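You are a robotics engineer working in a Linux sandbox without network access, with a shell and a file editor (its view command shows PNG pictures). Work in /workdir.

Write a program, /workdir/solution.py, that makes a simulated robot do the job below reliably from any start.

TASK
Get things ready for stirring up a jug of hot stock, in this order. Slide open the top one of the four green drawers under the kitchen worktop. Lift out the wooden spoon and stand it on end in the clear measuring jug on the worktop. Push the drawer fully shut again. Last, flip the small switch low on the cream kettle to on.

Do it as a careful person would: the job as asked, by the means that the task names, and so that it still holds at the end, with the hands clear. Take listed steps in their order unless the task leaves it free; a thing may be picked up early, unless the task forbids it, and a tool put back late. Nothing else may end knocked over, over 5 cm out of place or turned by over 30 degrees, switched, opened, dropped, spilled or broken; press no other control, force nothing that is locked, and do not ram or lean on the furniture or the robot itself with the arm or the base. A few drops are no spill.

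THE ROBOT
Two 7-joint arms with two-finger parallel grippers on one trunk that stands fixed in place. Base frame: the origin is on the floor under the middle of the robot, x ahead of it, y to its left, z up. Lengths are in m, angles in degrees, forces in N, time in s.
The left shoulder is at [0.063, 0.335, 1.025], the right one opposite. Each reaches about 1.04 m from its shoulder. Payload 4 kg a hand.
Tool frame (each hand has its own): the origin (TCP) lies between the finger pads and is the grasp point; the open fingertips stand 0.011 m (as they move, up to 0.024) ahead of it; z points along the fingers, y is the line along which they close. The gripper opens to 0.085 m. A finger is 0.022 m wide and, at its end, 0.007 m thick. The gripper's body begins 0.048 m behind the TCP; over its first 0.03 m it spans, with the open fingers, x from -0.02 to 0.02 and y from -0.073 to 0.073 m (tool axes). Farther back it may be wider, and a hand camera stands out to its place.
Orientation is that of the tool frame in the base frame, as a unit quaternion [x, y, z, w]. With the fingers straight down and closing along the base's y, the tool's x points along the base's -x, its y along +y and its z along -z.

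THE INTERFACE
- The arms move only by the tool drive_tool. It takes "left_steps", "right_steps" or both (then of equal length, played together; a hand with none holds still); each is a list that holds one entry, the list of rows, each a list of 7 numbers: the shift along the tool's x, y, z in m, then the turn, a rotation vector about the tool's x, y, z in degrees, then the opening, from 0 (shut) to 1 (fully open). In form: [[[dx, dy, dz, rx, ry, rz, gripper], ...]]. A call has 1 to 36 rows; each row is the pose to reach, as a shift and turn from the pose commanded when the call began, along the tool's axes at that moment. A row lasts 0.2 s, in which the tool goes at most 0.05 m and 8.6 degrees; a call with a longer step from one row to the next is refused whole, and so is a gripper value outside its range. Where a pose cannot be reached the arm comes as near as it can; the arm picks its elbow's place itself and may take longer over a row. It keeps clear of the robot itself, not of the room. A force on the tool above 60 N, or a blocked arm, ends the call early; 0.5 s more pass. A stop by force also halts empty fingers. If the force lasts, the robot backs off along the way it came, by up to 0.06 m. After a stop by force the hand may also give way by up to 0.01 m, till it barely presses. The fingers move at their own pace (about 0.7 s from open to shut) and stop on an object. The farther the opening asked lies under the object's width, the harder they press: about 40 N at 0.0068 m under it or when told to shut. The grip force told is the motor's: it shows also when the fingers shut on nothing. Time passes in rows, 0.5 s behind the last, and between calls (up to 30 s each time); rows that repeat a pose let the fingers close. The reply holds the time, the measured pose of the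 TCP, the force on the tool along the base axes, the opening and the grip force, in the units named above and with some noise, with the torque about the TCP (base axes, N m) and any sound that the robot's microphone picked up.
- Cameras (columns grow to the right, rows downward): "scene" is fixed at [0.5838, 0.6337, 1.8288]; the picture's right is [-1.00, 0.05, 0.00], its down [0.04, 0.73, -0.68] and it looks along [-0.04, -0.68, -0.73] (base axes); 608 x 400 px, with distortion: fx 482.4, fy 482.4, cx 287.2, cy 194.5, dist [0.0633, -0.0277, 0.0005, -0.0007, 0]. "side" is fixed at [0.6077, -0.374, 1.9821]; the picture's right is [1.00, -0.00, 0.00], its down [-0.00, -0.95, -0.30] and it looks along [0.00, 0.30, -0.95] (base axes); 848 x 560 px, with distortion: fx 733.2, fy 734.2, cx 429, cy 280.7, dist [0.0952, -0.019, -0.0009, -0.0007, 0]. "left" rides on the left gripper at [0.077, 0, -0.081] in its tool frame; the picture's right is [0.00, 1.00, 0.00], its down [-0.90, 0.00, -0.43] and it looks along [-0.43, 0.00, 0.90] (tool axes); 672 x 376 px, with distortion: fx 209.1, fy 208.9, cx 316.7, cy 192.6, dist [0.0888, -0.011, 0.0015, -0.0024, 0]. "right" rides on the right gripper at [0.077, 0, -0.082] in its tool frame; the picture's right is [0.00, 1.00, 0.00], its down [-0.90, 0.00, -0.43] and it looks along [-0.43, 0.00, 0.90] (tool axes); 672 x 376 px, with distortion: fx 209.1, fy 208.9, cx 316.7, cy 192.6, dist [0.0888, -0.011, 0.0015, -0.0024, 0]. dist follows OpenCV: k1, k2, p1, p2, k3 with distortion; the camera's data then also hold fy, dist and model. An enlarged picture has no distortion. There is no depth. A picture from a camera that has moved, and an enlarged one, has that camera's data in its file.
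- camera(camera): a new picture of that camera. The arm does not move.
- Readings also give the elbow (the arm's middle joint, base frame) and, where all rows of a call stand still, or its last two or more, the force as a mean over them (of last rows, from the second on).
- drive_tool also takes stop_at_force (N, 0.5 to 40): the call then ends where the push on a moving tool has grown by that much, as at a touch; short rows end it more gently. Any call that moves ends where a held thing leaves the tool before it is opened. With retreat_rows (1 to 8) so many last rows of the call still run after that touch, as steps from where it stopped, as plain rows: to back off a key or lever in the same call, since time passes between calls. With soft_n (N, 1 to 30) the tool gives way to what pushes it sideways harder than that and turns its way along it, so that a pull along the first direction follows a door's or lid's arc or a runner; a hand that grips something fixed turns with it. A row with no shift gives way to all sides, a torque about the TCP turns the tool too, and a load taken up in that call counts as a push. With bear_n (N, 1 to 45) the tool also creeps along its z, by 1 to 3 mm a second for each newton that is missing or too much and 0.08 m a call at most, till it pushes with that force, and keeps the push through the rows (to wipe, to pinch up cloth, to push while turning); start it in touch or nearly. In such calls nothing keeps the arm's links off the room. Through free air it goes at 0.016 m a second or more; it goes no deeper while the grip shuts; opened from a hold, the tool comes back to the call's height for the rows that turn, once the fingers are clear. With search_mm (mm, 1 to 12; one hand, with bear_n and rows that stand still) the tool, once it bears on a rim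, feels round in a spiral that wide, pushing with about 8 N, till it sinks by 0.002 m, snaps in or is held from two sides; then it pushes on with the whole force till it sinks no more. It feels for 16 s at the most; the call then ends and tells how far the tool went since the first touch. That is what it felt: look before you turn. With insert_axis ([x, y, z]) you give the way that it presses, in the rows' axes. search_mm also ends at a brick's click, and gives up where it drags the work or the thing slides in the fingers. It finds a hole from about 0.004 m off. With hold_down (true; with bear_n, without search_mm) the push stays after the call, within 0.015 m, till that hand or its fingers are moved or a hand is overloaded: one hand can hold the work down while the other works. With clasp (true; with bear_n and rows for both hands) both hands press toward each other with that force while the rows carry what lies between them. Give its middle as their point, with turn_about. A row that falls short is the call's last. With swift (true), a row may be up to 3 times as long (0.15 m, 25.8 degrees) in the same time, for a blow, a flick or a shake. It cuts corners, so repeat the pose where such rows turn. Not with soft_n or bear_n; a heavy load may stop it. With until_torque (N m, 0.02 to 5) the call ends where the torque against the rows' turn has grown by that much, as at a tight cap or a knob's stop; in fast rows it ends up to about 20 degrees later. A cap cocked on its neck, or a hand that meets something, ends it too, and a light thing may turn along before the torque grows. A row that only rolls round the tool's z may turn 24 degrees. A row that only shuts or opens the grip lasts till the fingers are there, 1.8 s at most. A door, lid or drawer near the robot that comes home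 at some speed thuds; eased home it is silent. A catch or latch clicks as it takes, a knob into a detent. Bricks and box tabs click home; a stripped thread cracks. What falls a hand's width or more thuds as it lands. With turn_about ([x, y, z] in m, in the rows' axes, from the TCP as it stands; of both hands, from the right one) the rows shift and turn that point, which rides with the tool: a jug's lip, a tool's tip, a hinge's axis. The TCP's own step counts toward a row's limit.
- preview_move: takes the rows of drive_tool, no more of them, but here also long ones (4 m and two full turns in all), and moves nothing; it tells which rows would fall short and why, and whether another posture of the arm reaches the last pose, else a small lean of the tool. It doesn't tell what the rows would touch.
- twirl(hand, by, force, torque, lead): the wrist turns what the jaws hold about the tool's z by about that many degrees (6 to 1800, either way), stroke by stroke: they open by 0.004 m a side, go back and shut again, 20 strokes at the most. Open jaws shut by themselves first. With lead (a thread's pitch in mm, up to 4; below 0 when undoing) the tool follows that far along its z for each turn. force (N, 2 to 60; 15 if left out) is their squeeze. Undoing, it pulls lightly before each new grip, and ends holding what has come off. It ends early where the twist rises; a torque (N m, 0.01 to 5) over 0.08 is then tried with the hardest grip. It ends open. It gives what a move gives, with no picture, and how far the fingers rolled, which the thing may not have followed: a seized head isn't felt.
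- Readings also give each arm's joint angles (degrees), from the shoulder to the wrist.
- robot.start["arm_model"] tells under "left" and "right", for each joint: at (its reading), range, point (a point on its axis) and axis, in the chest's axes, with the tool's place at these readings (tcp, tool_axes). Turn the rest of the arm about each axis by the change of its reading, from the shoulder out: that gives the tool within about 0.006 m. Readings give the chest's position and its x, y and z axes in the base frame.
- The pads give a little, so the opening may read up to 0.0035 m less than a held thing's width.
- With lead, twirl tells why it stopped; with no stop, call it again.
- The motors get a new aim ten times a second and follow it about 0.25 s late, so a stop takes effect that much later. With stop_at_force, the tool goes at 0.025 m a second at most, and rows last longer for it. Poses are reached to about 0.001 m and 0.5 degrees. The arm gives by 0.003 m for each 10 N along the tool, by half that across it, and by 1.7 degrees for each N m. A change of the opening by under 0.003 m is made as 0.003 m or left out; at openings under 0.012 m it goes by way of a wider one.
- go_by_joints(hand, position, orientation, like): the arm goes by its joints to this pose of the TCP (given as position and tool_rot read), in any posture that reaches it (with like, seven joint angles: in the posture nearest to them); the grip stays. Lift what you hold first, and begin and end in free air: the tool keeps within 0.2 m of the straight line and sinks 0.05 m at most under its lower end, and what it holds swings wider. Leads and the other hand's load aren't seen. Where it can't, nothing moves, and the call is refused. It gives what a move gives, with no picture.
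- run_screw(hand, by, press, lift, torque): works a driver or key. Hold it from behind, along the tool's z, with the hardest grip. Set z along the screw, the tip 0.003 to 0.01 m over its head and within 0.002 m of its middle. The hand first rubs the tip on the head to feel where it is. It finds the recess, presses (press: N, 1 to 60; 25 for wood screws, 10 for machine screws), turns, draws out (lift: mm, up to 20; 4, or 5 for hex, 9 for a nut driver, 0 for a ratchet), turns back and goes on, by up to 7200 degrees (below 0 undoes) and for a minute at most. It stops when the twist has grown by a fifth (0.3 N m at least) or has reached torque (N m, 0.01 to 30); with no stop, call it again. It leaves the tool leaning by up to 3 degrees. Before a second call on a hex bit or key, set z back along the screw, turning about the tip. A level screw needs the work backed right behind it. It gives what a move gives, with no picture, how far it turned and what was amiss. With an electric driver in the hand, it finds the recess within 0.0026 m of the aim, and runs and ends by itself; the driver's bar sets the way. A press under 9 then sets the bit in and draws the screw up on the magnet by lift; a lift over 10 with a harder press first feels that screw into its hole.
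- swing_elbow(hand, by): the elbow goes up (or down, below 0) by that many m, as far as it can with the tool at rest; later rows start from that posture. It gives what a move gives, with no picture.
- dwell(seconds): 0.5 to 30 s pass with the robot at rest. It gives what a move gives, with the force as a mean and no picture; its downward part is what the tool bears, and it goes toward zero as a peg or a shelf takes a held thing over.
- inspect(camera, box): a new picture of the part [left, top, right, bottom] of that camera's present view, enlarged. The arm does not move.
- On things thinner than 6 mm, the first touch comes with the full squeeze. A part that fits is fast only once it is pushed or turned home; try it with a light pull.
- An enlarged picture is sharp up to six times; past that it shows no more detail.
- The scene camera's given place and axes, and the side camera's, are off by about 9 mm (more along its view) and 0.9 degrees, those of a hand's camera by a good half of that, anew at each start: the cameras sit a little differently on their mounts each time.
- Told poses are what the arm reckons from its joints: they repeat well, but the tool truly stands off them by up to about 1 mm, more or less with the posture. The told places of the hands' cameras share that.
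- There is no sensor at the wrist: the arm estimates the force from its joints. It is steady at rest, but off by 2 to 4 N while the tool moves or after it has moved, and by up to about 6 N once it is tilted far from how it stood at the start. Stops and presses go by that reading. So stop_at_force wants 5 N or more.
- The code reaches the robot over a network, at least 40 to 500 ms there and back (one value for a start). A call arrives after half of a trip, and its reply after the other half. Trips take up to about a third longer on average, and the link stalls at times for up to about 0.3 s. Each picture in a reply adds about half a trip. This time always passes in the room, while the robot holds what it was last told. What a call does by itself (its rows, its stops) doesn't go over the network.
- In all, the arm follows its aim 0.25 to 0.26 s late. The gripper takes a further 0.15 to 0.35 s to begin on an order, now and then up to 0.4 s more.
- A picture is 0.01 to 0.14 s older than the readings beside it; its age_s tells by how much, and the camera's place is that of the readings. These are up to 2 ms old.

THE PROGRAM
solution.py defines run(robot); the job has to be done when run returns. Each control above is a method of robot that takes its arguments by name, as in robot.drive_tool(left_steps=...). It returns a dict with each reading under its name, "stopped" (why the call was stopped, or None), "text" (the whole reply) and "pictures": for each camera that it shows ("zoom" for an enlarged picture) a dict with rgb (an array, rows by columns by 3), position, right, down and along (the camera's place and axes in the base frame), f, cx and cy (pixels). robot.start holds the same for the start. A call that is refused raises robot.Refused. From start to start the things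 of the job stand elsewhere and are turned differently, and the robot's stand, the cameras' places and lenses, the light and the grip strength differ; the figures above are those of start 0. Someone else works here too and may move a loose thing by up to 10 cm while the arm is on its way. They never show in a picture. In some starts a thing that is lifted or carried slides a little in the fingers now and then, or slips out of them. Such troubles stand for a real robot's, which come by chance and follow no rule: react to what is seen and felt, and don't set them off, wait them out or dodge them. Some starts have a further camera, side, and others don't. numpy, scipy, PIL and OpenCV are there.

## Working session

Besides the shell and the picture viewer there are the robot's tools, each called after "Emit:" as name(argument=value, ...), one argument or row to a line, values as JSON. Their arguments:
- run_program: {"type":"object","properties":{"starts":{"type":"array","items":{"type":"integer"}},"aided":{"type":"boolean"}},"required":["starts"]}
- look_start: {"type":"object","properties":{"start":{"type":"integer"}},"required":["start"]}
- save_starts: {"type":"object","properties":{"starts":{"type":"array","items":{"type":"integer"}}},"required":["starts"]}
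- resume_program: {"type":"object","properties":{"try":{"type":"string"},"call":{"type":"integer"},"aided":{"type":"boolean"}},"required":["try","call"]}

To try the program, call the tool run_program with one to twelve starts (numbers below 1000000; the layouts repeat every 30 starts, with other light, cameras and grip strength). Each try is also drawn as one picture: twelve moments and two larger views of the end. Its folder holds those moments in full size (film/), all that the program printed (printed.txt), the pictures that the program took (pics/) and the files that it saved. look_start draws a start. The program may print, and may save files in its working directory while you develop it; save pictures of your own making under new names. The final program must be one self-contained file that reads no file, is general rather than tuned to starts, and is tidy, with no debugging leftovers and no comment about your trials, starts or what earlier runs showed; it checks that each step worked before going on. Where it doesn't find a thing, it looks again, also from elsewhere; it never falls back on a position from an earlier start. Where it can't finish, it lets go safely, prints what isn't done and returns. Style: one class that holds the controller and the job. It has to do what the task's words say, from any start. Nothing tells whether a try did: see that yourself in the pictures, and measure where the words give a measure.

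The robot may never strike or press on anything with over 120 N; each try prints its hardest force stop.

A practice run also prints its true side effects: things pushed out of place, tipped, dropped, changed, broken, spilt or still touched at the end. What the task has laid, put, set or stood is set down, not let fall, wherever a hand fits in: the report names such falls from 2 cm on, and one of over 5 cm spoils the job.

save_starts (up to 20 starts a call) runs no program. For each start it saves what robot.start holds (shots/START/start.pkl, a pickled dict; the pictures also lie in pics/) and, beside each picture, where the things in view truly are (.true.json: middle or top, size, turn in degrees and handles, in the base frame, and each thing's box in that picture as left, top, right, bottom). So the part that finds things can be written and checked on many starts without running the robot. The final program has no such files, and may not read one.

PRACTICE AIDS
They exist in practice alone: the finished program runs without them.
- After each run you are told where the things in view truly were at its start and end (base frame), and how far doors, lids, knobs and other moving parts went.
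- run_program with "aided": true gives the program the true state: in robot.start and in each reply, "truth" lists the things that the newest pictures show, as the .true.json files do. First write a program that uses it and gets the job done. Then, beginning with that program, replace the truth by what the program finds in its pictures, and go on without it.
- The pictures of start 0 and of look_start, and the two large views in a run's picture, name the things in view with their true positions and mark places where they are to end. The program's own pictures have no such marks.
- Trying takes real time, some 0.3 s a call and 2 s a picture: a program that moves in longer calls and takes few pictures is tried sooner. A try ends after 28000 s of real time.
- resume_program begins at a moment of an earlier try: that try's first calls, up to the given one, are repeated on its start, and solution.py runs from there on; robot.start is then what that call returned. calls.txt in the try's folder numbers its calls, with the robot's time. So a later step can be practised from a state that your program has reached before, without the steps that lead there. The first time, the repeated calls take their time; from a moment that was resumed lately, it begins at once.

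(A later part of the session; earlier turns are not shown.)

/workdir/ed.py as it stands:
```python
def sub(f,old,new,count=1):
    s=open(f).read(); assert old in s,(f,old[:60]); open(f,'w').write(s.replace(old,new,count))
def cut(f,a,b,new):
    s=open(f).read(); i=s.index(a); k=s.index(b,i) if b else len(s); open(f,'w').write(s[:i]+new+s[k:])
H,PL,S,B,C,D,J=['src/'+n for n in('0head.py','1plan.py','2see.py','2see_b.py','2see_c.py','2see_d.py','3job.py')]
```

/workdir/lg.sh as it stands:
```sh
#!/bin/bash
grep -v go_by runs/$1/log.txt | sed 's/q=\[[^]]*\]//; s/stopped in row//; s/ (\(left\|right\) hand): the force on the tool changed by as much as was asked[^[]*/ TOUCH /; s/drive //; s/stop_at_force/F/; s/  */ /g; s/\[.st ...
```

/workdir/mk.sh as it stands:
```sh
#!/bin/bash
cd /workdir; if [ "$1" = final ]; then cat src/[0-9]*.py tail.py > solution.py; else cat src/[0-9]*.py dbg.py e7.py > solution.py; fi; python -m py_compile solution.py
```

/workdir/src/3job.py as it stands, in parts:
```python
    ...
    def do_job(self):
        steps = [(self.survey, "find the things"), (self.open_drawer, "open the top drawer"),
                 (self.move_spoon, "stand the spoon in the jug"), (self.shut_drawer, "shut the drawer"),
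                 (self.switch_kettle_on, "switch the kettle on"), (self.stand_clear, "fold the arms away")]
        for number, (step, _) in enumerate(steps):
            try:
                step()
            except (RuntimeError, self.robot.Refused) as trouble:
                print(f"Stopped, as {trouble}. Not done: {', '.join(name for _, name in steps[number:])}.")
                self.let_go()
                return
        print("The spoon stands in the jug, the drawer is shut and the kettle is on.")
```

Emit:
run_program(
  starts=[61,1049,65,66,62,63,69,78],
  aided=false,
)

```text
start 61: the program crashed; ended at 91 s after 40 calls; force stops 0; side effects: run u2 drawer4 is still touched; picture: runs/020_start61/film.png
truly, at the start (base frame, m): top new unit drawer middle [0.834, 0.332, 0.778], slid to 0.0 (shut 0.0, open 0.475); measuring jug middle [0.903, 0.012, 0.982], turned 135.0 degrees; kettle switch middle [0.939, 0.136, 0.948], turned to 0.0 degrees (shut 0.0, open 14.0); microwave power dial middle [0.355, 0.506, 1.104], turned to 180.0 degrees (shut 0.0, open 180.0); microwave timer dial middle [0.355, 0.506, 1.007], turned to 0.0 degrees (shut 0.0, open 300.0); mug middle [0.515, 0.444, 0.957], turned -105.0 degrees
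truly, at the end (base frame, m): top new unit drawer middle [0.523, 0.021, 0.778], slid to 0.4398 (shut 0.0, open 0.475); wooden spoon middle [0.608, 0.113, 0.767], turned -41.0 degrees; measuring jug middle [0.903, 0.012, 0.982], turned 135.0 degrees; kettle switch middle [0.939, 0.136, 0.948], turned to 0.0 degrees (shut 0.0, open 14.0); microwave door middle [0.212, 0.687, 1.051], turned to 0.0 degrees (shut 0.0, open 100.0); microwave power dial middle [0.355, 0.506, 1.104], turned to 180.0 degrees (shut 0.0, open 180.0); microwave timer dial middle [0.355, 0.506, 1.007], turned to 0.0 degrees (shut 0.0, open 300.0)
truly, parts that move: top new unit drawer slides from 0 (shut) to 475 (open) mm: 0 at the start, 0 to 439.8 on the way, 439.8 at the end; kettle switch turns from 0 (shut) to 14 (open) degrees: 0 at the start, 0 to 0 on the way, 0 at the end; microwave power dial turns from 0 (shut) to 180 (open) degrees: 180 at the start, 180 to 180 on the way, 180 at the end; microwave timer dial turns from 0 (shut) to 300 (open) degrees: 0 at the start, 0 to 0 on the way, 0 at the end; kettle lid turns from 0 (shut) to 82 (open) degrees: -0 at the start, -0 to -0 on the way, -0 at the end; toaster lever slides from 0 (shut) to 76 (open) mm: -0 at the start, -0 to -0 on the way, -0 at the end; toaster browning dial turns from 0 (shut) to 250 (open) degrees: 100 at the start, 100 to 100 on the way, 100 at the end; toaster cancel button slides from 0 (shut) to 2 (open) mm: -0 at the start, -0 to -0 on the way, -0 at the end
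Traceback (most recent call last):
  File "solution.py", line 1689, in run
    try: j.do_job()
         ~~~~~~~~^^
  File "solution.py", line 1610, in do_job
    step()
    ~~~~^^
  File "solution.py", line 1655, in g
    r=f(j,*a,**k); j.stage=old
  File "solution.py", line 1173, in open_drawer
    if self.slide_drawer(self.drawer_room()):
       ~~~~~~~~~~~~~~~~~^^^^^^^^^^^^^^^^^^^^
  File "solution.py", line 1655, in g
    r=f(j,*a,**k); j.stage=old
  File "solution.py", line 1160, in slide_drawer
    for force in (10, 20, 30, 40)[home:]:
                 ~~~~~~~~~~~~~~~~^^^^^^^
TypeError: slice indices must be integers or None or have an __index__ method

start 1049: the program crashed; ended at 108 s after 41 calls; force stops 0; side effects: run u2 drawer4 is still touched; picture: runs/020_start1049/film.png
truly, at the start (base frame, m): top new unit drawer middle [0.693, 0.403, 0.778], slid to 0.0 (shut 0.0, open 0.475); measuring jug middle [0.762, 0.082, 0.982], turned 135.0 degrees; kettle switch middle [0.798, 0.206, 0.948], turned to 0.0 degrees (shut 0.0, open 14.0); microwave power dial middle [0.214, 0.576, 1.104], turned to 180.0 degrees (shut 0.0, open 180.0); microwave timer dial middle [0.214, 0.576, 1.007], turned to 0.0 degrees (shut 0.0, open 300.0); toaster cancel button middle [0.497, 0.441, 0.948], slid to -0.0 (shut 0.0, open 0.002); mug middle [0.373, 0.515, 0.957], turned -105.0 degrees; toaster browning dial middle [0.537, 0.396, 0.948], turned to 100.0 degrees (shut 0.0, open 250.0); teaspoon middle [0.585, 0.26, 0.917], turned 145.0 degrees; toaster lever middle [0.593, 0.494, 1.036], slid to -0.0 (shut 0.0, open 0.076)
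truly, at the end (base frame, m): top new unit drawer middle [0.517, 0.227, 0.778], slid to 0.2488 (shut 0.0, open 0.475); wooden spoon middle [0.607, 0.371, 0.767], turned 26.0 degrees; measuring jug middle [0.762, 0.082, 0.982], turned 135.0 degrees; kettle switch middle [0.798, 0.206, 0.948], turned to 0.0 degrees (shut 0.0, open 14.0); teaspoon middle [0.585, 0.26, 0.917], turned 145.0 degrees; toaster browning dial middle [0.537, 0.396, 0.948], turned to 100.0 degrees (shut 0.0, open 250.0); toaster cancel button middle [0.497, 0.441, 0.948], slid to -0.0 (shut 0.0, open 0.002)
truly, parts that move: top new unit drawer slides from 0 (shut) to 475 (open) mm: 0 at the start, 0 to 248.8 on the way, 248.8 at the end; kettle switch turns from 0 (shut) to 14 (open) degrees: 0 at the start, 0 to 0 on the way, 0 at the end; microwave power dial turns from 0 (shut) to 180 (open) degrees: 180 at the start, 180 to 180 on the way, 180 at the end; microwave timer dial turns from 0 (shut) to 300 (open) degrees: 0 at the start, 0 to 0 on the way, 0 at the end; toaster cancel button slides from 0 (shut) to 2 (open) mm: -0 at the start, -0 to -0 on the way, -0 at the end; toaster browning dial turns from 0 (shut) to 250 (open) degrees: 100 at the start, 100 to 100 on the way, 100 at the end; toaster lever slides from 0 (shut) to 76 (open) mm: -0 at the start, -0 to -0 on the way, -0 at the end; kettle lid turns from 0 (shut) to 82 (open) degrees: -0 at the start, -0 to -0 on the way, -0 at the end
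Traceback (most recent call last):
  File "solution.py", line 1689, in run
    try: j.do_job()
         ~~~~~~~~^^
  File "solution.py", line 1610, in do_job
    step()
    ~~~~^^
  File "solution.py", line 1655, in g
    r=f(j,*a,**k); j.stage=old
  File "solution.py", line 1173, in open_drawer
    if self.slide_drawer(self.drawer_room()):
       ~~~~~~~~~~~~~~~~~^^^^^^^^^^^^^^^^^^^^
  File "solution.py", line 1655, in g
    r=f(j,*a,**k); j.stage=old
  File "solution.py", line 1160, in slide_drawer
    for force in (10, 20, 30, 40)[home:]:
                 ~~~~~~~~~~~~~~~~^^^^^^^
TypeError: slice indices must be integers or None or have an __index__ method

start 65: the program crashed; ended at 104 s after 41 calls; force stops 0; side effects: run u2 drawer4 is still touched; picture: runs/020_start65/film.png
truly, at the start (base frame, m): top new unit drawer middle [0.693, 0.332, 0.778], slid to 0.0 (shut 0.0, open 0.475); measuring jug middle [0.762, 0.012, 0.982], turned 135.0 degrees; kettle switch middle [0.798, 0.136, 0.948], turned to 0.0 degrees (shut 0.0, open 14.0); microwave power dial middle [0.214, 0.506, 1.104], turned to 180.0 degrees (shut 0.0, open 180.0); toaster cancel button middle [0.497, 0.37, 0.948], slid to -0.0 (shut 0.0, open 0.002); mug middle [0.373, 0.444, 0.957], turned -105.0 degrees; toaster browning dial middle [0.537, 0.325, 0.948], turned to 100.0 degrees (shut 0.0, open 250.0); microwave timer dial middle [0.214, 0.506, 1.007], turned to 0.0 degrees (shut 0.0, open 300.0); toaster lever middle [0.593, 0.424, 1.036], slid to -0.0 (shut 0.0, open 0.076); teaspoon middle [0.585, 0.19, 0.917], turned 145.0 degrees
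truly, at the end (base frame, m): top new unit drawer middle [0.521, 0.16, 0.778], slid to 0.2434 (shut 0.0, open 0.475); measuring jug middle [0.762, 0.012, 0.982], turned 135.0 degrees; kettle switch middle [0.798, 0.136, 0.948], turned to 0.0 degrees (shut 0.0, open 14.0); teaspoon middle [0.585, 0.19, 0.917], turned 145.0 degrees; toaster browning dial middle [0.537, 0.325, 0.948], turned to 100.0 degrees (shut 0.0, open 250.0); microwave door middle [0.071, 0.687, 1.051], turned to 0.0 degrees (shut 0.0, open 100.0); toaster cancel button middle [0.497, 0.37, 0.948], slid to -0.0 (shut 0.0, open 0.002)
truly, parts that move: top new unit drawer slides from 0 (shut) to 475 (open) mm: 0 at the start, 0 to 243.4 on the way, 243.4 at the end; kettle switch turns from 0 (shut) to 14 (open) degrees: 0 at the start, 0 to 0 on the way, 0 at the end; microwave power dial turns from 0 (shut) to 180 (open) degrees: 180 at the start, 180 to 180 on the way, 180 at the end; toaster cancel button slides from 0 (shut) to 2 (open) mm: -0 at the start, -0 to -0 on the way, -0 at the end; toaster browning dial turns from 0 (shut) to 250 (open) degrees: 100 at the start, 100 to 100 on the way, 100 at the end; microwave timer dial turns from 0 (shut) to 300 (open) degrees: 0 at the start, 0 to 0 on the way, 0 at the end; toaster lever slides from 0 (shut) to 76 (open) mm: -0 at the start, -0 to -0 on the way, -0 at the end; kettle lid turns from 0 (shut) to 82 (open) degrees: -0 at the start, -0 to -0 on the way, -0 at the end
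Traceback (most recent call last):
  File "solution.py", line 1689, in run
    try: j.do_job()
         ~~~~~~~~^^
  File "solution.py", line 1610, in do_job
    step()
    ~~~~^^
  File "solution.py", line 1655, in g
    r=f(j,*a,**k); j.stage=old
  File "solution.py", line 1173, in open_drawer
    if self.slide_drawer(self.drawer_room()):
       ~~~~~~~~~~~~~~~~~^^^^^^^^^^^^^^^^^^^^
  File "solution.py", line 1655, in g
    r=f(j,*a,**k); j.stage=old
  File "solution.py", line 1160, in slide_drawer
    for force in (10, 20, 30, 40)[home:]:
                 ~~~~~~~~~~~~~~~~^^^^^^^
TypeError: slice indices must be integers or None or have an __index__ method

start 66: the program crashed; ended at 99 s after 40 calls; force stops 0; side effects: run u2 drawer4 is still touched; picture: runs/020_start66/film.png
truly, at the start (base frame, m): top new unit drawer middle [1.025, 0.145, 0.778], slid to 0.0 (shut 0.0, open 0.475); measuring jug middle [0.847, -0.13, 0.982], turned 90.0 degrees; kettle switch middle [0.96, -0.068, 0.948], turned to 0.0 degrees (shut 0.0, open 14.0)
truly, at the end (base frame, m): top new unit drawer middle [0.59, 0.145, 0.778], slid to 0.4349 (shut 0.0, open 0.475); wooden spoon middle [0.784, 0.126, 0.767], turned -99.0 degrees; measuring jug middle [0.847, -0.13, 0.982], turned 90.0 degrees; kettle switch middle [0.96, -0.068, 0.948], turned to 0.0 degrees (shut 0.0, open 14.0)
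truly, parts that move: top new unit drawer slides from 0 (shut) to 475 (open) mm: 0 at the start, 0 to 434.9 on the way, 434.9 at the end; kettle switch turns from 0 (shut) to 14 (open) degrees: 0 at the start, 0 to 0 on the way, 0 at the end; kettle lid turns from 0 (shut) to 82 (open) degrees: -0 at the start, -0 to -0 on the way, -0 at the end; toaster browning dial turns from 0 (shut) to 250 (open) degrees: 100 at the start, 100 to 100 on the way, 100 at the end; microwave power dial turns from 0 (shut) to 180 (open) degrees: 180 at the start, 180 to 180 on the way, 180 at the end; toaster cancel button slides from 0 (shut) to 2 (open) mm: -0 at the start, -0 to -0 on the way, -0 at the end; microwave timer dial turns from 0 (shut) to 300 (open) degrees: 0 at the start, 0 to 0 on the way, 0 at the end; kitchen scale tare button slides from 0 (shut) to 2 (open) mm: -0 at the start, -0 to -0 on the way, -0 at the end
Traceback (most recent call last):
  File "solution.py", line 1689, in run
    try: j.do_job()
         ~~~~~~~~^^
  File "solution.py", line 1610, in do_job
    step()
    ~~~~^^
  File "solution.py", line 1655, in g
    r=f(j,*a,**k); j.stage=old
  File "solution.py", line 1173, in open_drawer
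    if self.slide_drawer(self.drawer_room()):
       ~~~~~~~~~~~~~~~~~^^^^^^^^^^^^^^^^^^^^
  File "solution.py", line 1655, in g
    r=f(j,*a,**k); j.stage=old
  File "solution.py", line 1160, in slide_drawer
    for force in (10, 20, 30, 40)[home:]:
                 ~~~~~~~~~~~~~~~~^^^^^^^
TypeError: slice indices must be integers or None or have an __index__ method

start 62: the program crashed; ended at 119 s after 50 calls; force stops 0; side effects: run u2 drawer4 is still touched; picture: runs/020_start62/film.png
truly, at the start (base frame, m): top new unit drawer middle [0.65, -0.658, 0.778], slid to 0.0 (shut 0.0, open 0.475); measuring jug middle [0.33, -0.726, 0.982], turned 45.0 degrees; kettle switch middle [0.454, -0.763, 0.948], turned to 0.0 degrees (shut 0.0, open 14.0); teaspoon middle [0.508, -0.55, 0.917], turned 55.0 degrees
truly, at the end (base frame, m): top new unit drawer middle [0.471, -0.478, 0.778], slid to 0.2543 (shut 0.0, open 0.475); wooden spoon middle [0.468, -0.61, 0.767], turned -104.0 degrees; measuring jug middle [0.33, -0.726, 0.982], turned 45.0 degrees; kettle switch middle [0.454, -0.763, 0.948], turned to 0.0 degrees (shut 0.0, open 14.0); teaspoon middle [0.508, -0.55, 0.917], turned 55.0 degrees; spot board with adhesive middle [-0.283, 0.467, 0.832], turned -135.0 degrees; grout float middle [-0.488, 0.106, 0.855], turned 39.0 degrees; toaster browning dial middle [0.643, -0.502, 0.948], turned to 100.0 degrees (shut 0.0, open 250.0)
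truly, parts that move: top new unit drawer slides from 0 (shut) to 475 (open) mm: 0 at the start, 0 to 254.3 on the way, 254.3 at the end; kettle switch turns from 0 (shut) to 14 (open) degrees: 0 at the start, 0 to 0 on the way, 0 at the end; microwave power dial turns from 0 (shut) to 180 (open) degrees: 180 at the start, 180 to 180 on the way, 180 at the end; microwave timer dial turns from 0 (shut) to 300 (open) degrees: 0 at the start, 0 to 0 on the way, 0 at the end; toaster cancel button slides from 0 (shut) to 2 (open) mm: -0 at the start, -0 to -0 on the way, -0 at the end; toaster browning dial turns from 0 (shut) to 250 (open) degrees: 100 at the start, 100 to 100 on the way, 100 at the end; kettle lid turns from 0 (shut) to 82 (open) degrees: -0 at the start, -0 to -0 on the way, -0 at the end; toaster lever slides from 0 (shut) to 76 (open) mm: -0 at the start, -0 to -0 on the way, -0 at the end
Traceback (most recent call last):
  File "solution.py", line 1689, in run
    try: j.do_job()
         ~~~~~~~~^^
  File "solution.py", line 1610, in do_job
    step()
    ~~~~^^
  File "solution.py", line 1655, in g
    r=f(j,*a,**k); j.stage=old
  File "solution.py", line 1173, in open_drawer
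    if self.slide_drawer(self.drawer_room()):
       ~~~~~~~~~~~~~~~~~^^^^^^^^^^^^^^^^^^^^
  File "solution.py", line 1655, in g
    r=f(j,*a,**k); j.stage=old
  File "solution.py", line 1160, in slide_drawer
    for force in (10, 20, 30, 40)[home:]:
                 ~~~~~~~~~~~~~~~~^^^^^^^
TypeError: slice indices must be integers or None or have an __index__ method

start 63: the program crashed; ended at 112 s after 46 calls; force stops 0; side effects: run u2 drawer4 is still touched; picture: runs/020_start63/film.png
truly, at the start (base frame, m): top new unit drawer middle [0.725, 0.045, 0.778], slid to 0.0 (shut 0.0, open 0.475); measuring jug middle [0.547, -0.23, 0.982], turned 90.0 degrees; kettle switch middle [0.66, -0.168, 0.948], turned to 0.0 degrees (shut 0.0, open 14.0); teaspoon middle [0.548, 0.02, 0.917], turned 100.0 degrees; toaster browning dial middle [0.61, 0.15, 0.948], turned to 100.0 degrees (shut 0.0, open 250.0); toaster cancel button middle [0.613, 0.21, 0.948], slid to -0.0 (shut 0.0, open 0.002); toaster lever middle [0.719, 0.18, 1.036], slid to -0.0 (shut 0.0, open 0.076); kettle lid middle [0.734, -0.086, 1.125], turned to -0.0 degrees (shut 0.0, open 82.0)
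truly, at the end (base frame, m): top new unit drawer middle [0.416, 0.045, 0.778], slid to 0.3094 (shut 0.0, open 0.475); wooden spoon middle [0.381, 0.133, 0.767], turned 60.0 degrees; measuring jug middle [0.547, -0.23, 0.982], turned 90.0 degrees; kettle switch middle [0.66, -0.168, 0.948], turned to 0.0 degrees (shut 0.0, open 14.0); teaspoon middle [0.548, 0.02, 0.917], turned 100.0 degrees
truly, parts that move: top new unit drawer slides from 0 (shut) to 475 (open) mm: 0 at the start, 0 to 309.4 on the way, 309.4 at the end; kettle switch turns from 0 (shut) to 14 (open) degrees: 0 at the start, 0 to 0 on the way, 0 at the end; toaster browning dial turns from 0 (shut) to 250 (open) degrees: 100 at the start, 100 to 100 on the way, 100 at the end; toaster cancel button slides from 0 (shut) to 2 (open) mm: -0 at the start, -0 to -0 on the way, -0 at the end; toaster lever slides from 0 (shut) to 76 (open) mm: -0 at the start, -0 to -0 on the way, -0 at the end; kettle lid turns from 0 (shut) to 82 (open) degrees: -0 at the start, -0 to -0 on the way, -0 at the end; kitchen scale tare button slides from 0 (shut) to 2 (open) mm: -0 at the start, -0 to -0 on the way, -0 at the end; microwave power dial turns from 0 (shut) to 180 (open) degrees: 180 at the start, 180 to 180 on the way, 180 at the end
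Traceback (most recent call last):
  File "solution.py", line 1689, in run
    try: j.do_job()
         ~~~~~~~~^^
  File "solution.py", line 1610, in do_job
    step()
    ~~~~^^
  File "solution.py", line 1655, in g
    r=f(j,*a,**k); j.stage=old
  File "solution.py", line 1173, in open_drawer
    if self.slide_drawer(self.drawer_room()):
       ~~~~~~~~~~~~~~~~~^^^^^^^^^^^^^^^^^^^^
  File "solution.py", line 1655, in g
    r=f(j,*a,**k); j.stage=old
  File "solution.py", line 1160, in slide_drawer
    for force in (10, 20, 30, 40)[home:]:
                 ~~~~~~~~~~~~~~~~^^^^^^^
TypeError: slice indices must be integers or None or have an __index__ method

start 69: the program crashed; ended at 118 s after 46 calls; force stops 0; side effects: run u2 drawer4 is still touched; picture: runs/020_start69/film.png
truly, at the start (base frame, m): top new unit drawer middle [0.686, -0.551, 0.778], slid to 0.0 (shut 0.0, open 0.475); measuring jug middle [0.365, -0.62, 0.982], turned 45.0 degrees; kettle switch middle [0.489, -0.656, 0.948], turned to 0.0 degrees (shut 0.0, open 14.0); teaspoon middle [0.543, -0.444, 0.917], turned 55.0 degrees; kettle lid middle [0.599, -0.65, 1.125], turned to -0.0 degrees (shut 0.0, open 82.0)
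truly, at the end (base frame, m): top new unit drawer middle [0.519, -0.384, 0.778], slid to 0.2366 (shut 0.0, open 0.475); wooden spoon middle [0.639, -0.352, 0.767], turned 131.0 degrees; measuring jug middle [0.365, -0.62, 0.982], turned 45.0 degrees; kettle switch middle [0.489, -0.656, 0.948], turned to 0.0 degrees (shut 0.0, open 14.0); teaspoon middle [0.543, -0.444, 0.917], turned 55.0 degrees; toaster browning dial middle [0.678, -0.396, 0.948], turned to 100.0 degrees (shut 0.0, open 250.0); toaster cancel button middle [0.724, -0.356, 0.948], slid to -0.0 (shut 0.0, open 0.002)
truly, parts that move: top new unit drawer slides from 0 (shut) to 475 (open) mm: 0 at the start, 0 to 236.6 on the way, 236.6 at the end; kettle switch turns from 0 (shut) to 14 (open) degrees: 0 at the start, 0 to 0 on the way, 0 at the end; kettle lid turns from 0 (shut) to 82 (open) degrees: -0 at the start, -0 to -0 on the way, -0 at the end; kitchen scale tare button slides from 0 (shut) to 2 (open) mm: -0 at the start, -0 to -0 on the way, -0 at the end; microwave power dial turns from 0 (shut) to 180 (open) degrees: 180 at the start, 180 to 180 on the way, 180 at the end; microwave timer dial turns from 0 (shut) to 300 (open) degrees: 0 at the start, 0 to 0 on the way, 0 at the end; toaster browning dial turns from 0 (shut) to 250 (open) degrees: 100 at the start, 100 to 100 on the way, 100 at the end; toaster cancel button slides from 0 (shut) to 2 (open) mm: -0 at the start, -0 to -0 on the way, -0 at the end
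Traceback (most recent call last):
  File "solution.py", line 1689, in run
    try: j.do_job()
         ~~~~~~~~^^
  File "solution.py", line 1610, in do_job
    step()
    ~~~~^^
  File "solution.py", line 1655, in g
    r=f(j,*a,**k); j.stage=old
  File "solution.py", line 1173, in open_drawer
    if self.slide_drawer(self.drawer_room()):
       ~~~~~~~~~~~~~~~~~^^^^^^^^^^^^^^^^^^^^
  File "solution.py", line 1655, in g
    r=f(j,*a,**k); j.stage=old
  File "solution.py", line 1160, in slide_drawer
    for force in (10, 20, 30, 40)[home:]:
                 ~~~~~~~~~~~~~~~~^^^^^^^
TypeError: slice indices must be integers or None or have an __index__ method

start 78: the program crashed; ended at 98 s after 42 calls; force stops 0; side effects: run u2 drawer4 is still touched; picture: runs/020_start78/film.png
truly, at the start (base frame, m): top new unit drawer middle [0.693, 0.332, 0.778], slid to 0.0 (shut 0.0, open 0.475); measuring jug middle [0.762, 0.012, 0.982], turned 135.0 degrees; kettle switch middle [0.798, 0.136, 0.948], turned to 0.0 degrees (shut 0.0, open 14.0); microwave power dial middle [0.214, 0.506, 1.104], turned to 180.0 degrees (shut 0.0, open 180.0); toaster cancel button middle [0.497, 0.37, 0.948], slid to -0.0 (shut 0.0, open 0.002); toaster browning dial middle [0.537, 0.325, 0.948], turned to 100.0 degrees (shut 0.0, open 250.0); mug middle [0.373, 0.444, 0.957], turned -105.0 degrees; microwave timer dial middle [0.214, 0.506, 1.007], turned to 0.0 degrees (shut 0.0, open 300.0); toaster lever middle [0.593, 0.424, 1.036], slid to -0.0 (shut 0.0, open 0.076); teaspoon middle [0.585, 0.19, 0.917], turned 145.0 degrees
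truly, at the end (base frame, m): top new unit drawer middle [0.52, 0.16, 0.778], slid to 0.2441 (shut 0.0, open 0.475); wooden spoon middle [0.572, 0.235, 0.767], turned -132.0 degrees; measuring jug middle [0.762, 0.012, 0.982], turned 135.0 degrees; kettle switch middle [0.798, 0.136, 0.948], turned to 0.0 degrees (shut 0.0, open 14.0); teaspoon middle [0.585, 0.19, 0.917], turned 145.0 degrees; toaster browning dial middle [0.537, 0.325, 0.948], turned to 100.0 degrees (shut 0.0, open 250.0); toaster cancel button middle [0.497, 0.37, 0.948], slid to -0.0 (shut 0.0, open 0.002)
truly, parts that move: top new unit drawer slides from 0 (shut) to 475 (open) mm: 0 at the start, 0 to 244.1 on the way, 244.1 at the end; kettle switch turns from 0 (shut) to 14 (open) degrees: 0 at the start, 0 to 0 on the way, 0 at the end; microwave power dial turns from 0 (shut) to 180 (open) degrees: 180 at the start, 180 to 180 on the way, 180 at the end; toaster cancel button slides from 0 (shut) to 2 (open) mm: -0 at the start, -0 to -0 on the way, -0 at the end; toaster browning dial turns from 0 (shut) to 250 (open) degrees: 100 at the start, 100 to 100 on the way, 100 at the end; microwave timer dial turns from 0 (shut) to 300 (open) degrees: 0 at the start, 0 to 0 on the way, 0 at the end; toaster lever slides from 0 (shut) to 76 (open) mm: -0 at the start, -0 to -0 on the way, -0 at the end; kettle lid turns from 0 (shut) to 82 (open) degrees: -0 at the start, -0 to -0 on the way, -0 at the end
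Traceback (most recent call last):
  File "solution.py", line 1689, in run
    try: j.do_job()
         ~~~~~~~~^^
  File "solution.py", line 1610, in do_job
    step()
    ~~~~^^
  File "solution.py", line 1655, in g
    r=f(j,*a,**k); j.stage=old
  File "solution.py", line 1173, in open_drawer
    if self.slide_drawer(self.drawer_room()):
       ~~~~~~~~~~~~~~~~~^^^^^^^^^^^^^^^^^^^^
  File "solution.py", line 1655, in g
    r=f(j,*a,**k); j.stage=old
  File "solution.py", line 1160, in slide_drawer
    for force in (10, 20, 30, 40)[home:]:
                 ~~~~~~~~~~~~~~~~^^^^^^^
TypeError: slice indices must be integers or None or have an __index__ method
```

```bash
cd /workdir && python - <<'E'
from ed import *
sub(J,"for force in (10, 20, 30, 40)[home:]:","for force in (20, 30, 40) if home else (10, 20, 30, 40):")
sub(J,"except (RuntimeError, self.robot.Refused) as trouble:","except Exception as trouble:")
E
./mk.sh; python sm.py '020_*'
```

```text
020_1049 v45 v94 fr(.62) j(.067,-.289,.52) k.77 t107.9
020_61 v270 fr(.57) j(.068,-.293,.5) k.77 t91.3
020_62 v250 fr(.76) j(.069,-.289,.5) k.69 t118.9
020_63 v102 REF REF fr(.59) j(.068,-.288,.48) k.71 NOWAY:open_drawer t112.3
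020_65 v239 fr(.55) j(.068,-.291,.45) k.68 t104.0
020_66 v238 fr(.66) j(.068,-.29,.45) k.71 t98.6
020_69 v160 fr(.76) j(.07,-.291,.51) k.67 t117.8
020_78 v94 fr(.67) j(.069,-.292,.53) k.77 t98.5
```

Emit:
run_program(
  starts=[89],
  aided=false,
)

```text
start 89: the program ran to its end; ended at 437 s after 186 calls; force stops 0; side effects: none; picture: runs/021_start89/film.png
truly, at the start (base frame, m): top new unit drawer middle [0.693, 0.403, 0.778], slid to 0.0 (shut 0.0, open 0.475); measuring jug middle [0.762, 0.082, 0.982], turned 135.0 degrees; kettle switch middle [0.798, 0.206, 0.948], turned to 0.0 degrees (shut 0.0, open 14.0); microwave power dial middle [0.214, 0.576, 1.104], turned to 180.0 degrees (shut 0.0, open 180.0); toaster browning dial middle [0.537, 0.396, 0.948], turned to 100.0 degrees (shut 0.0, open 250.0); toaster cancel button middle [0.497, 0.441, 0.948], slid to -0.0 (shut 0.0, open 0.002); teaspoon middle [0.585, 0.26, 0.917], turned 145.0 degrees
truly, at the end (base frame, m): top new unit drawer middle [0.693, 0.403, 0.778], slid to 0.0 (shut 0.0, open 0.475); wooden spoon middle [0.773, 0.021, 1.057], turned 94.0 degrees; measuring jug middle [0.762, 0.082, 0.982], turned 135.0 degrees; kettle switch middle [0.798, 0.208, 0.939], turned to 14.0 degrees (shut 0.0, open 14.0)
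truly, parts that move: top new unit drawer slides from 0 (shut) to 475 (open) mm: 0 at the start, 0 to 264.4 on the way, 0 at the end; kettle switch turns from 0 (shut) to 14 (open) degrees: 0 at the start, 0 to 14 on the way, 14 at the end; microwave power dial turns from 0 (shut) to 180 (open) degrees: 180 at the start, 180 to 180 on the way, 180 at the end; toaster browning dial turns from 0 (shut) to 250 (open) degrees: 100 at the start, 100 to 100 on the way, 100 at the end; toaster cancel button slides from 0 (shut) to 2 (open) mm: -0 at the start, -0 to -0 on the way, -0 at the end; kettle lid turns from 0 (shut) to 82 (open) degrees: -0 at the start, -0 to -0 on the way, -0 at the end; toaster lever slides from 0 (shut) to 76 (open) mm: -0 at the start, -0 to -0 on the way, -0 at the end; microwave timer dial turns from 0 (shut) to 300 (open) degrees: 0 at the start, 0 to 0 on the way, 0 at the end
The spoon stands in the jug, the drawer is shut and the kettle is on.
```

View /workdir/runs/021_start89/film.png

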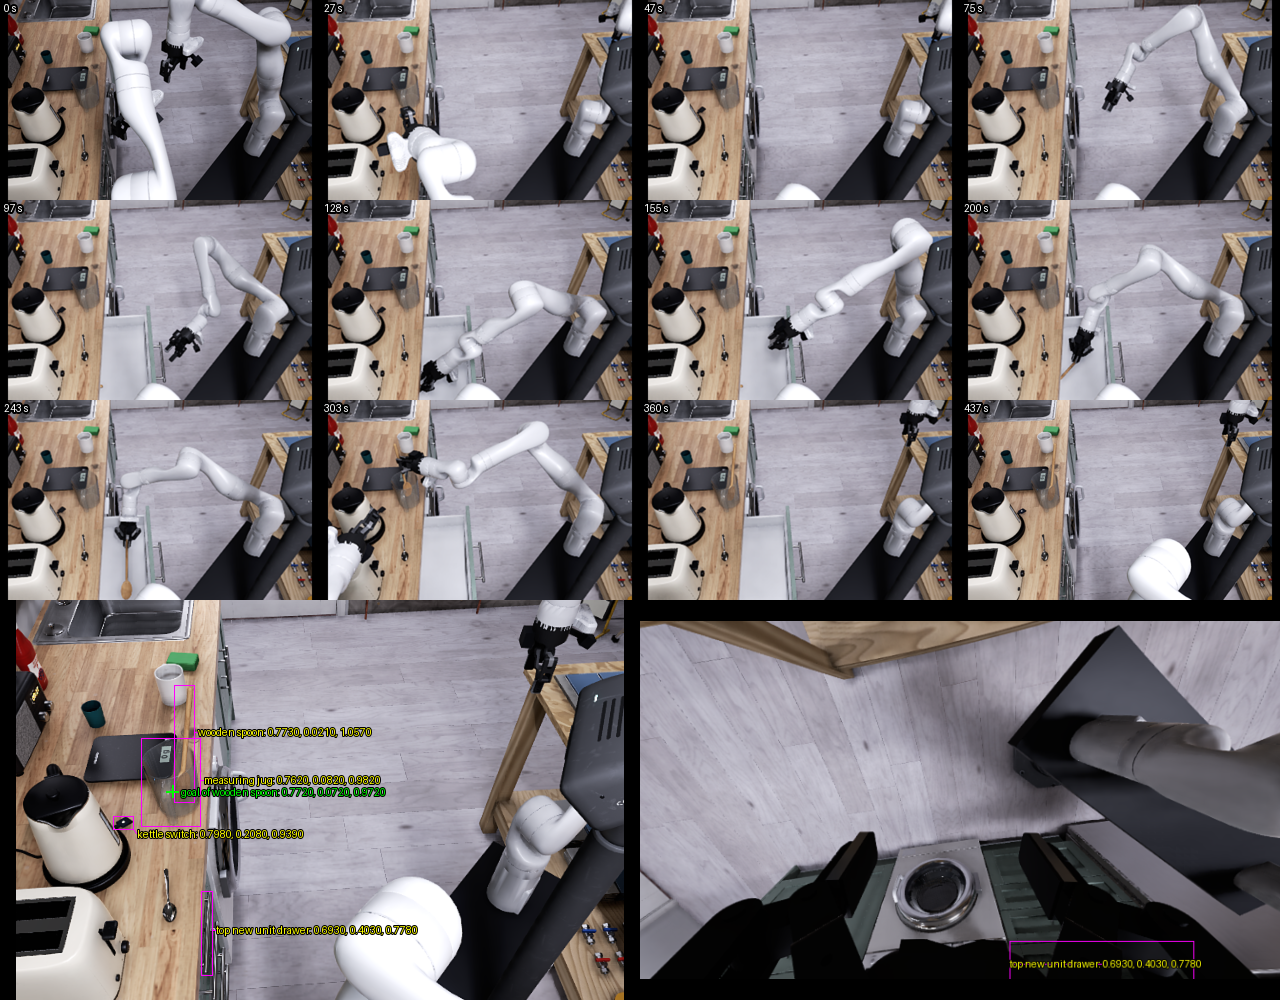

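```bash
cd /workdir && python sm.py '021_*'; ./lg.sh 021_start89 120 | sed -n '/shut_drawer/,/look_at/p'
```

```text
021_89 v171 fr(.59) j(.068,-.291,.53) k.77 d.264 dragr.016 dragr.016 dragr.016 dragr.04 liftr.08 held(0,.81) j(.068,-.291,.47) lean20@-130 d.002 bar(-.0023,.92) j(.069,-.29,.43) k.77 L201 t436.8
>> shut_drawer
 #150 t=354.8 l p=[-.308 .715 1.15 ] F=[-2.6 -1.9 . ] w=.0395 
 #156 t=370.0 l p=[-.265 -. .795] F=[-5. .2 1.2] w=.0395 {'F': 10} 
 #157 t=371.8 l p=[-.263 -. .798] F=[-3.6 3.6 6. ] w=.0117 
 #158 t=375.0 l p=[-.022 . .798] F=[-6.4 .6 11. ] w=.0117 
 #159 t=377.4 l p=[-.002 . .798] F=[-6.4 1.5 .5] w=.0112 {'F': 20} 9 TOUCH ['heard: click',"stopped in row 9 (left hand)
 #160 t=379.0 l p=[-.001 . .797] F=[-3. -.6 1.5] w=.04 
 #161 t=380.2 l p=[-.041 .001 .82 ] F=[-2.1 .1 -.6] w=.04 
>> slide_drawer (np.True_,.002)
>> see_drawer
 #162 t=382.9 l p=[-.04 .001 .82 ] F=[-2.3 -. -.8] w=.0853 
>> bar [-.0023,-.001,.0] .92
>> look_at_worktop_again
```

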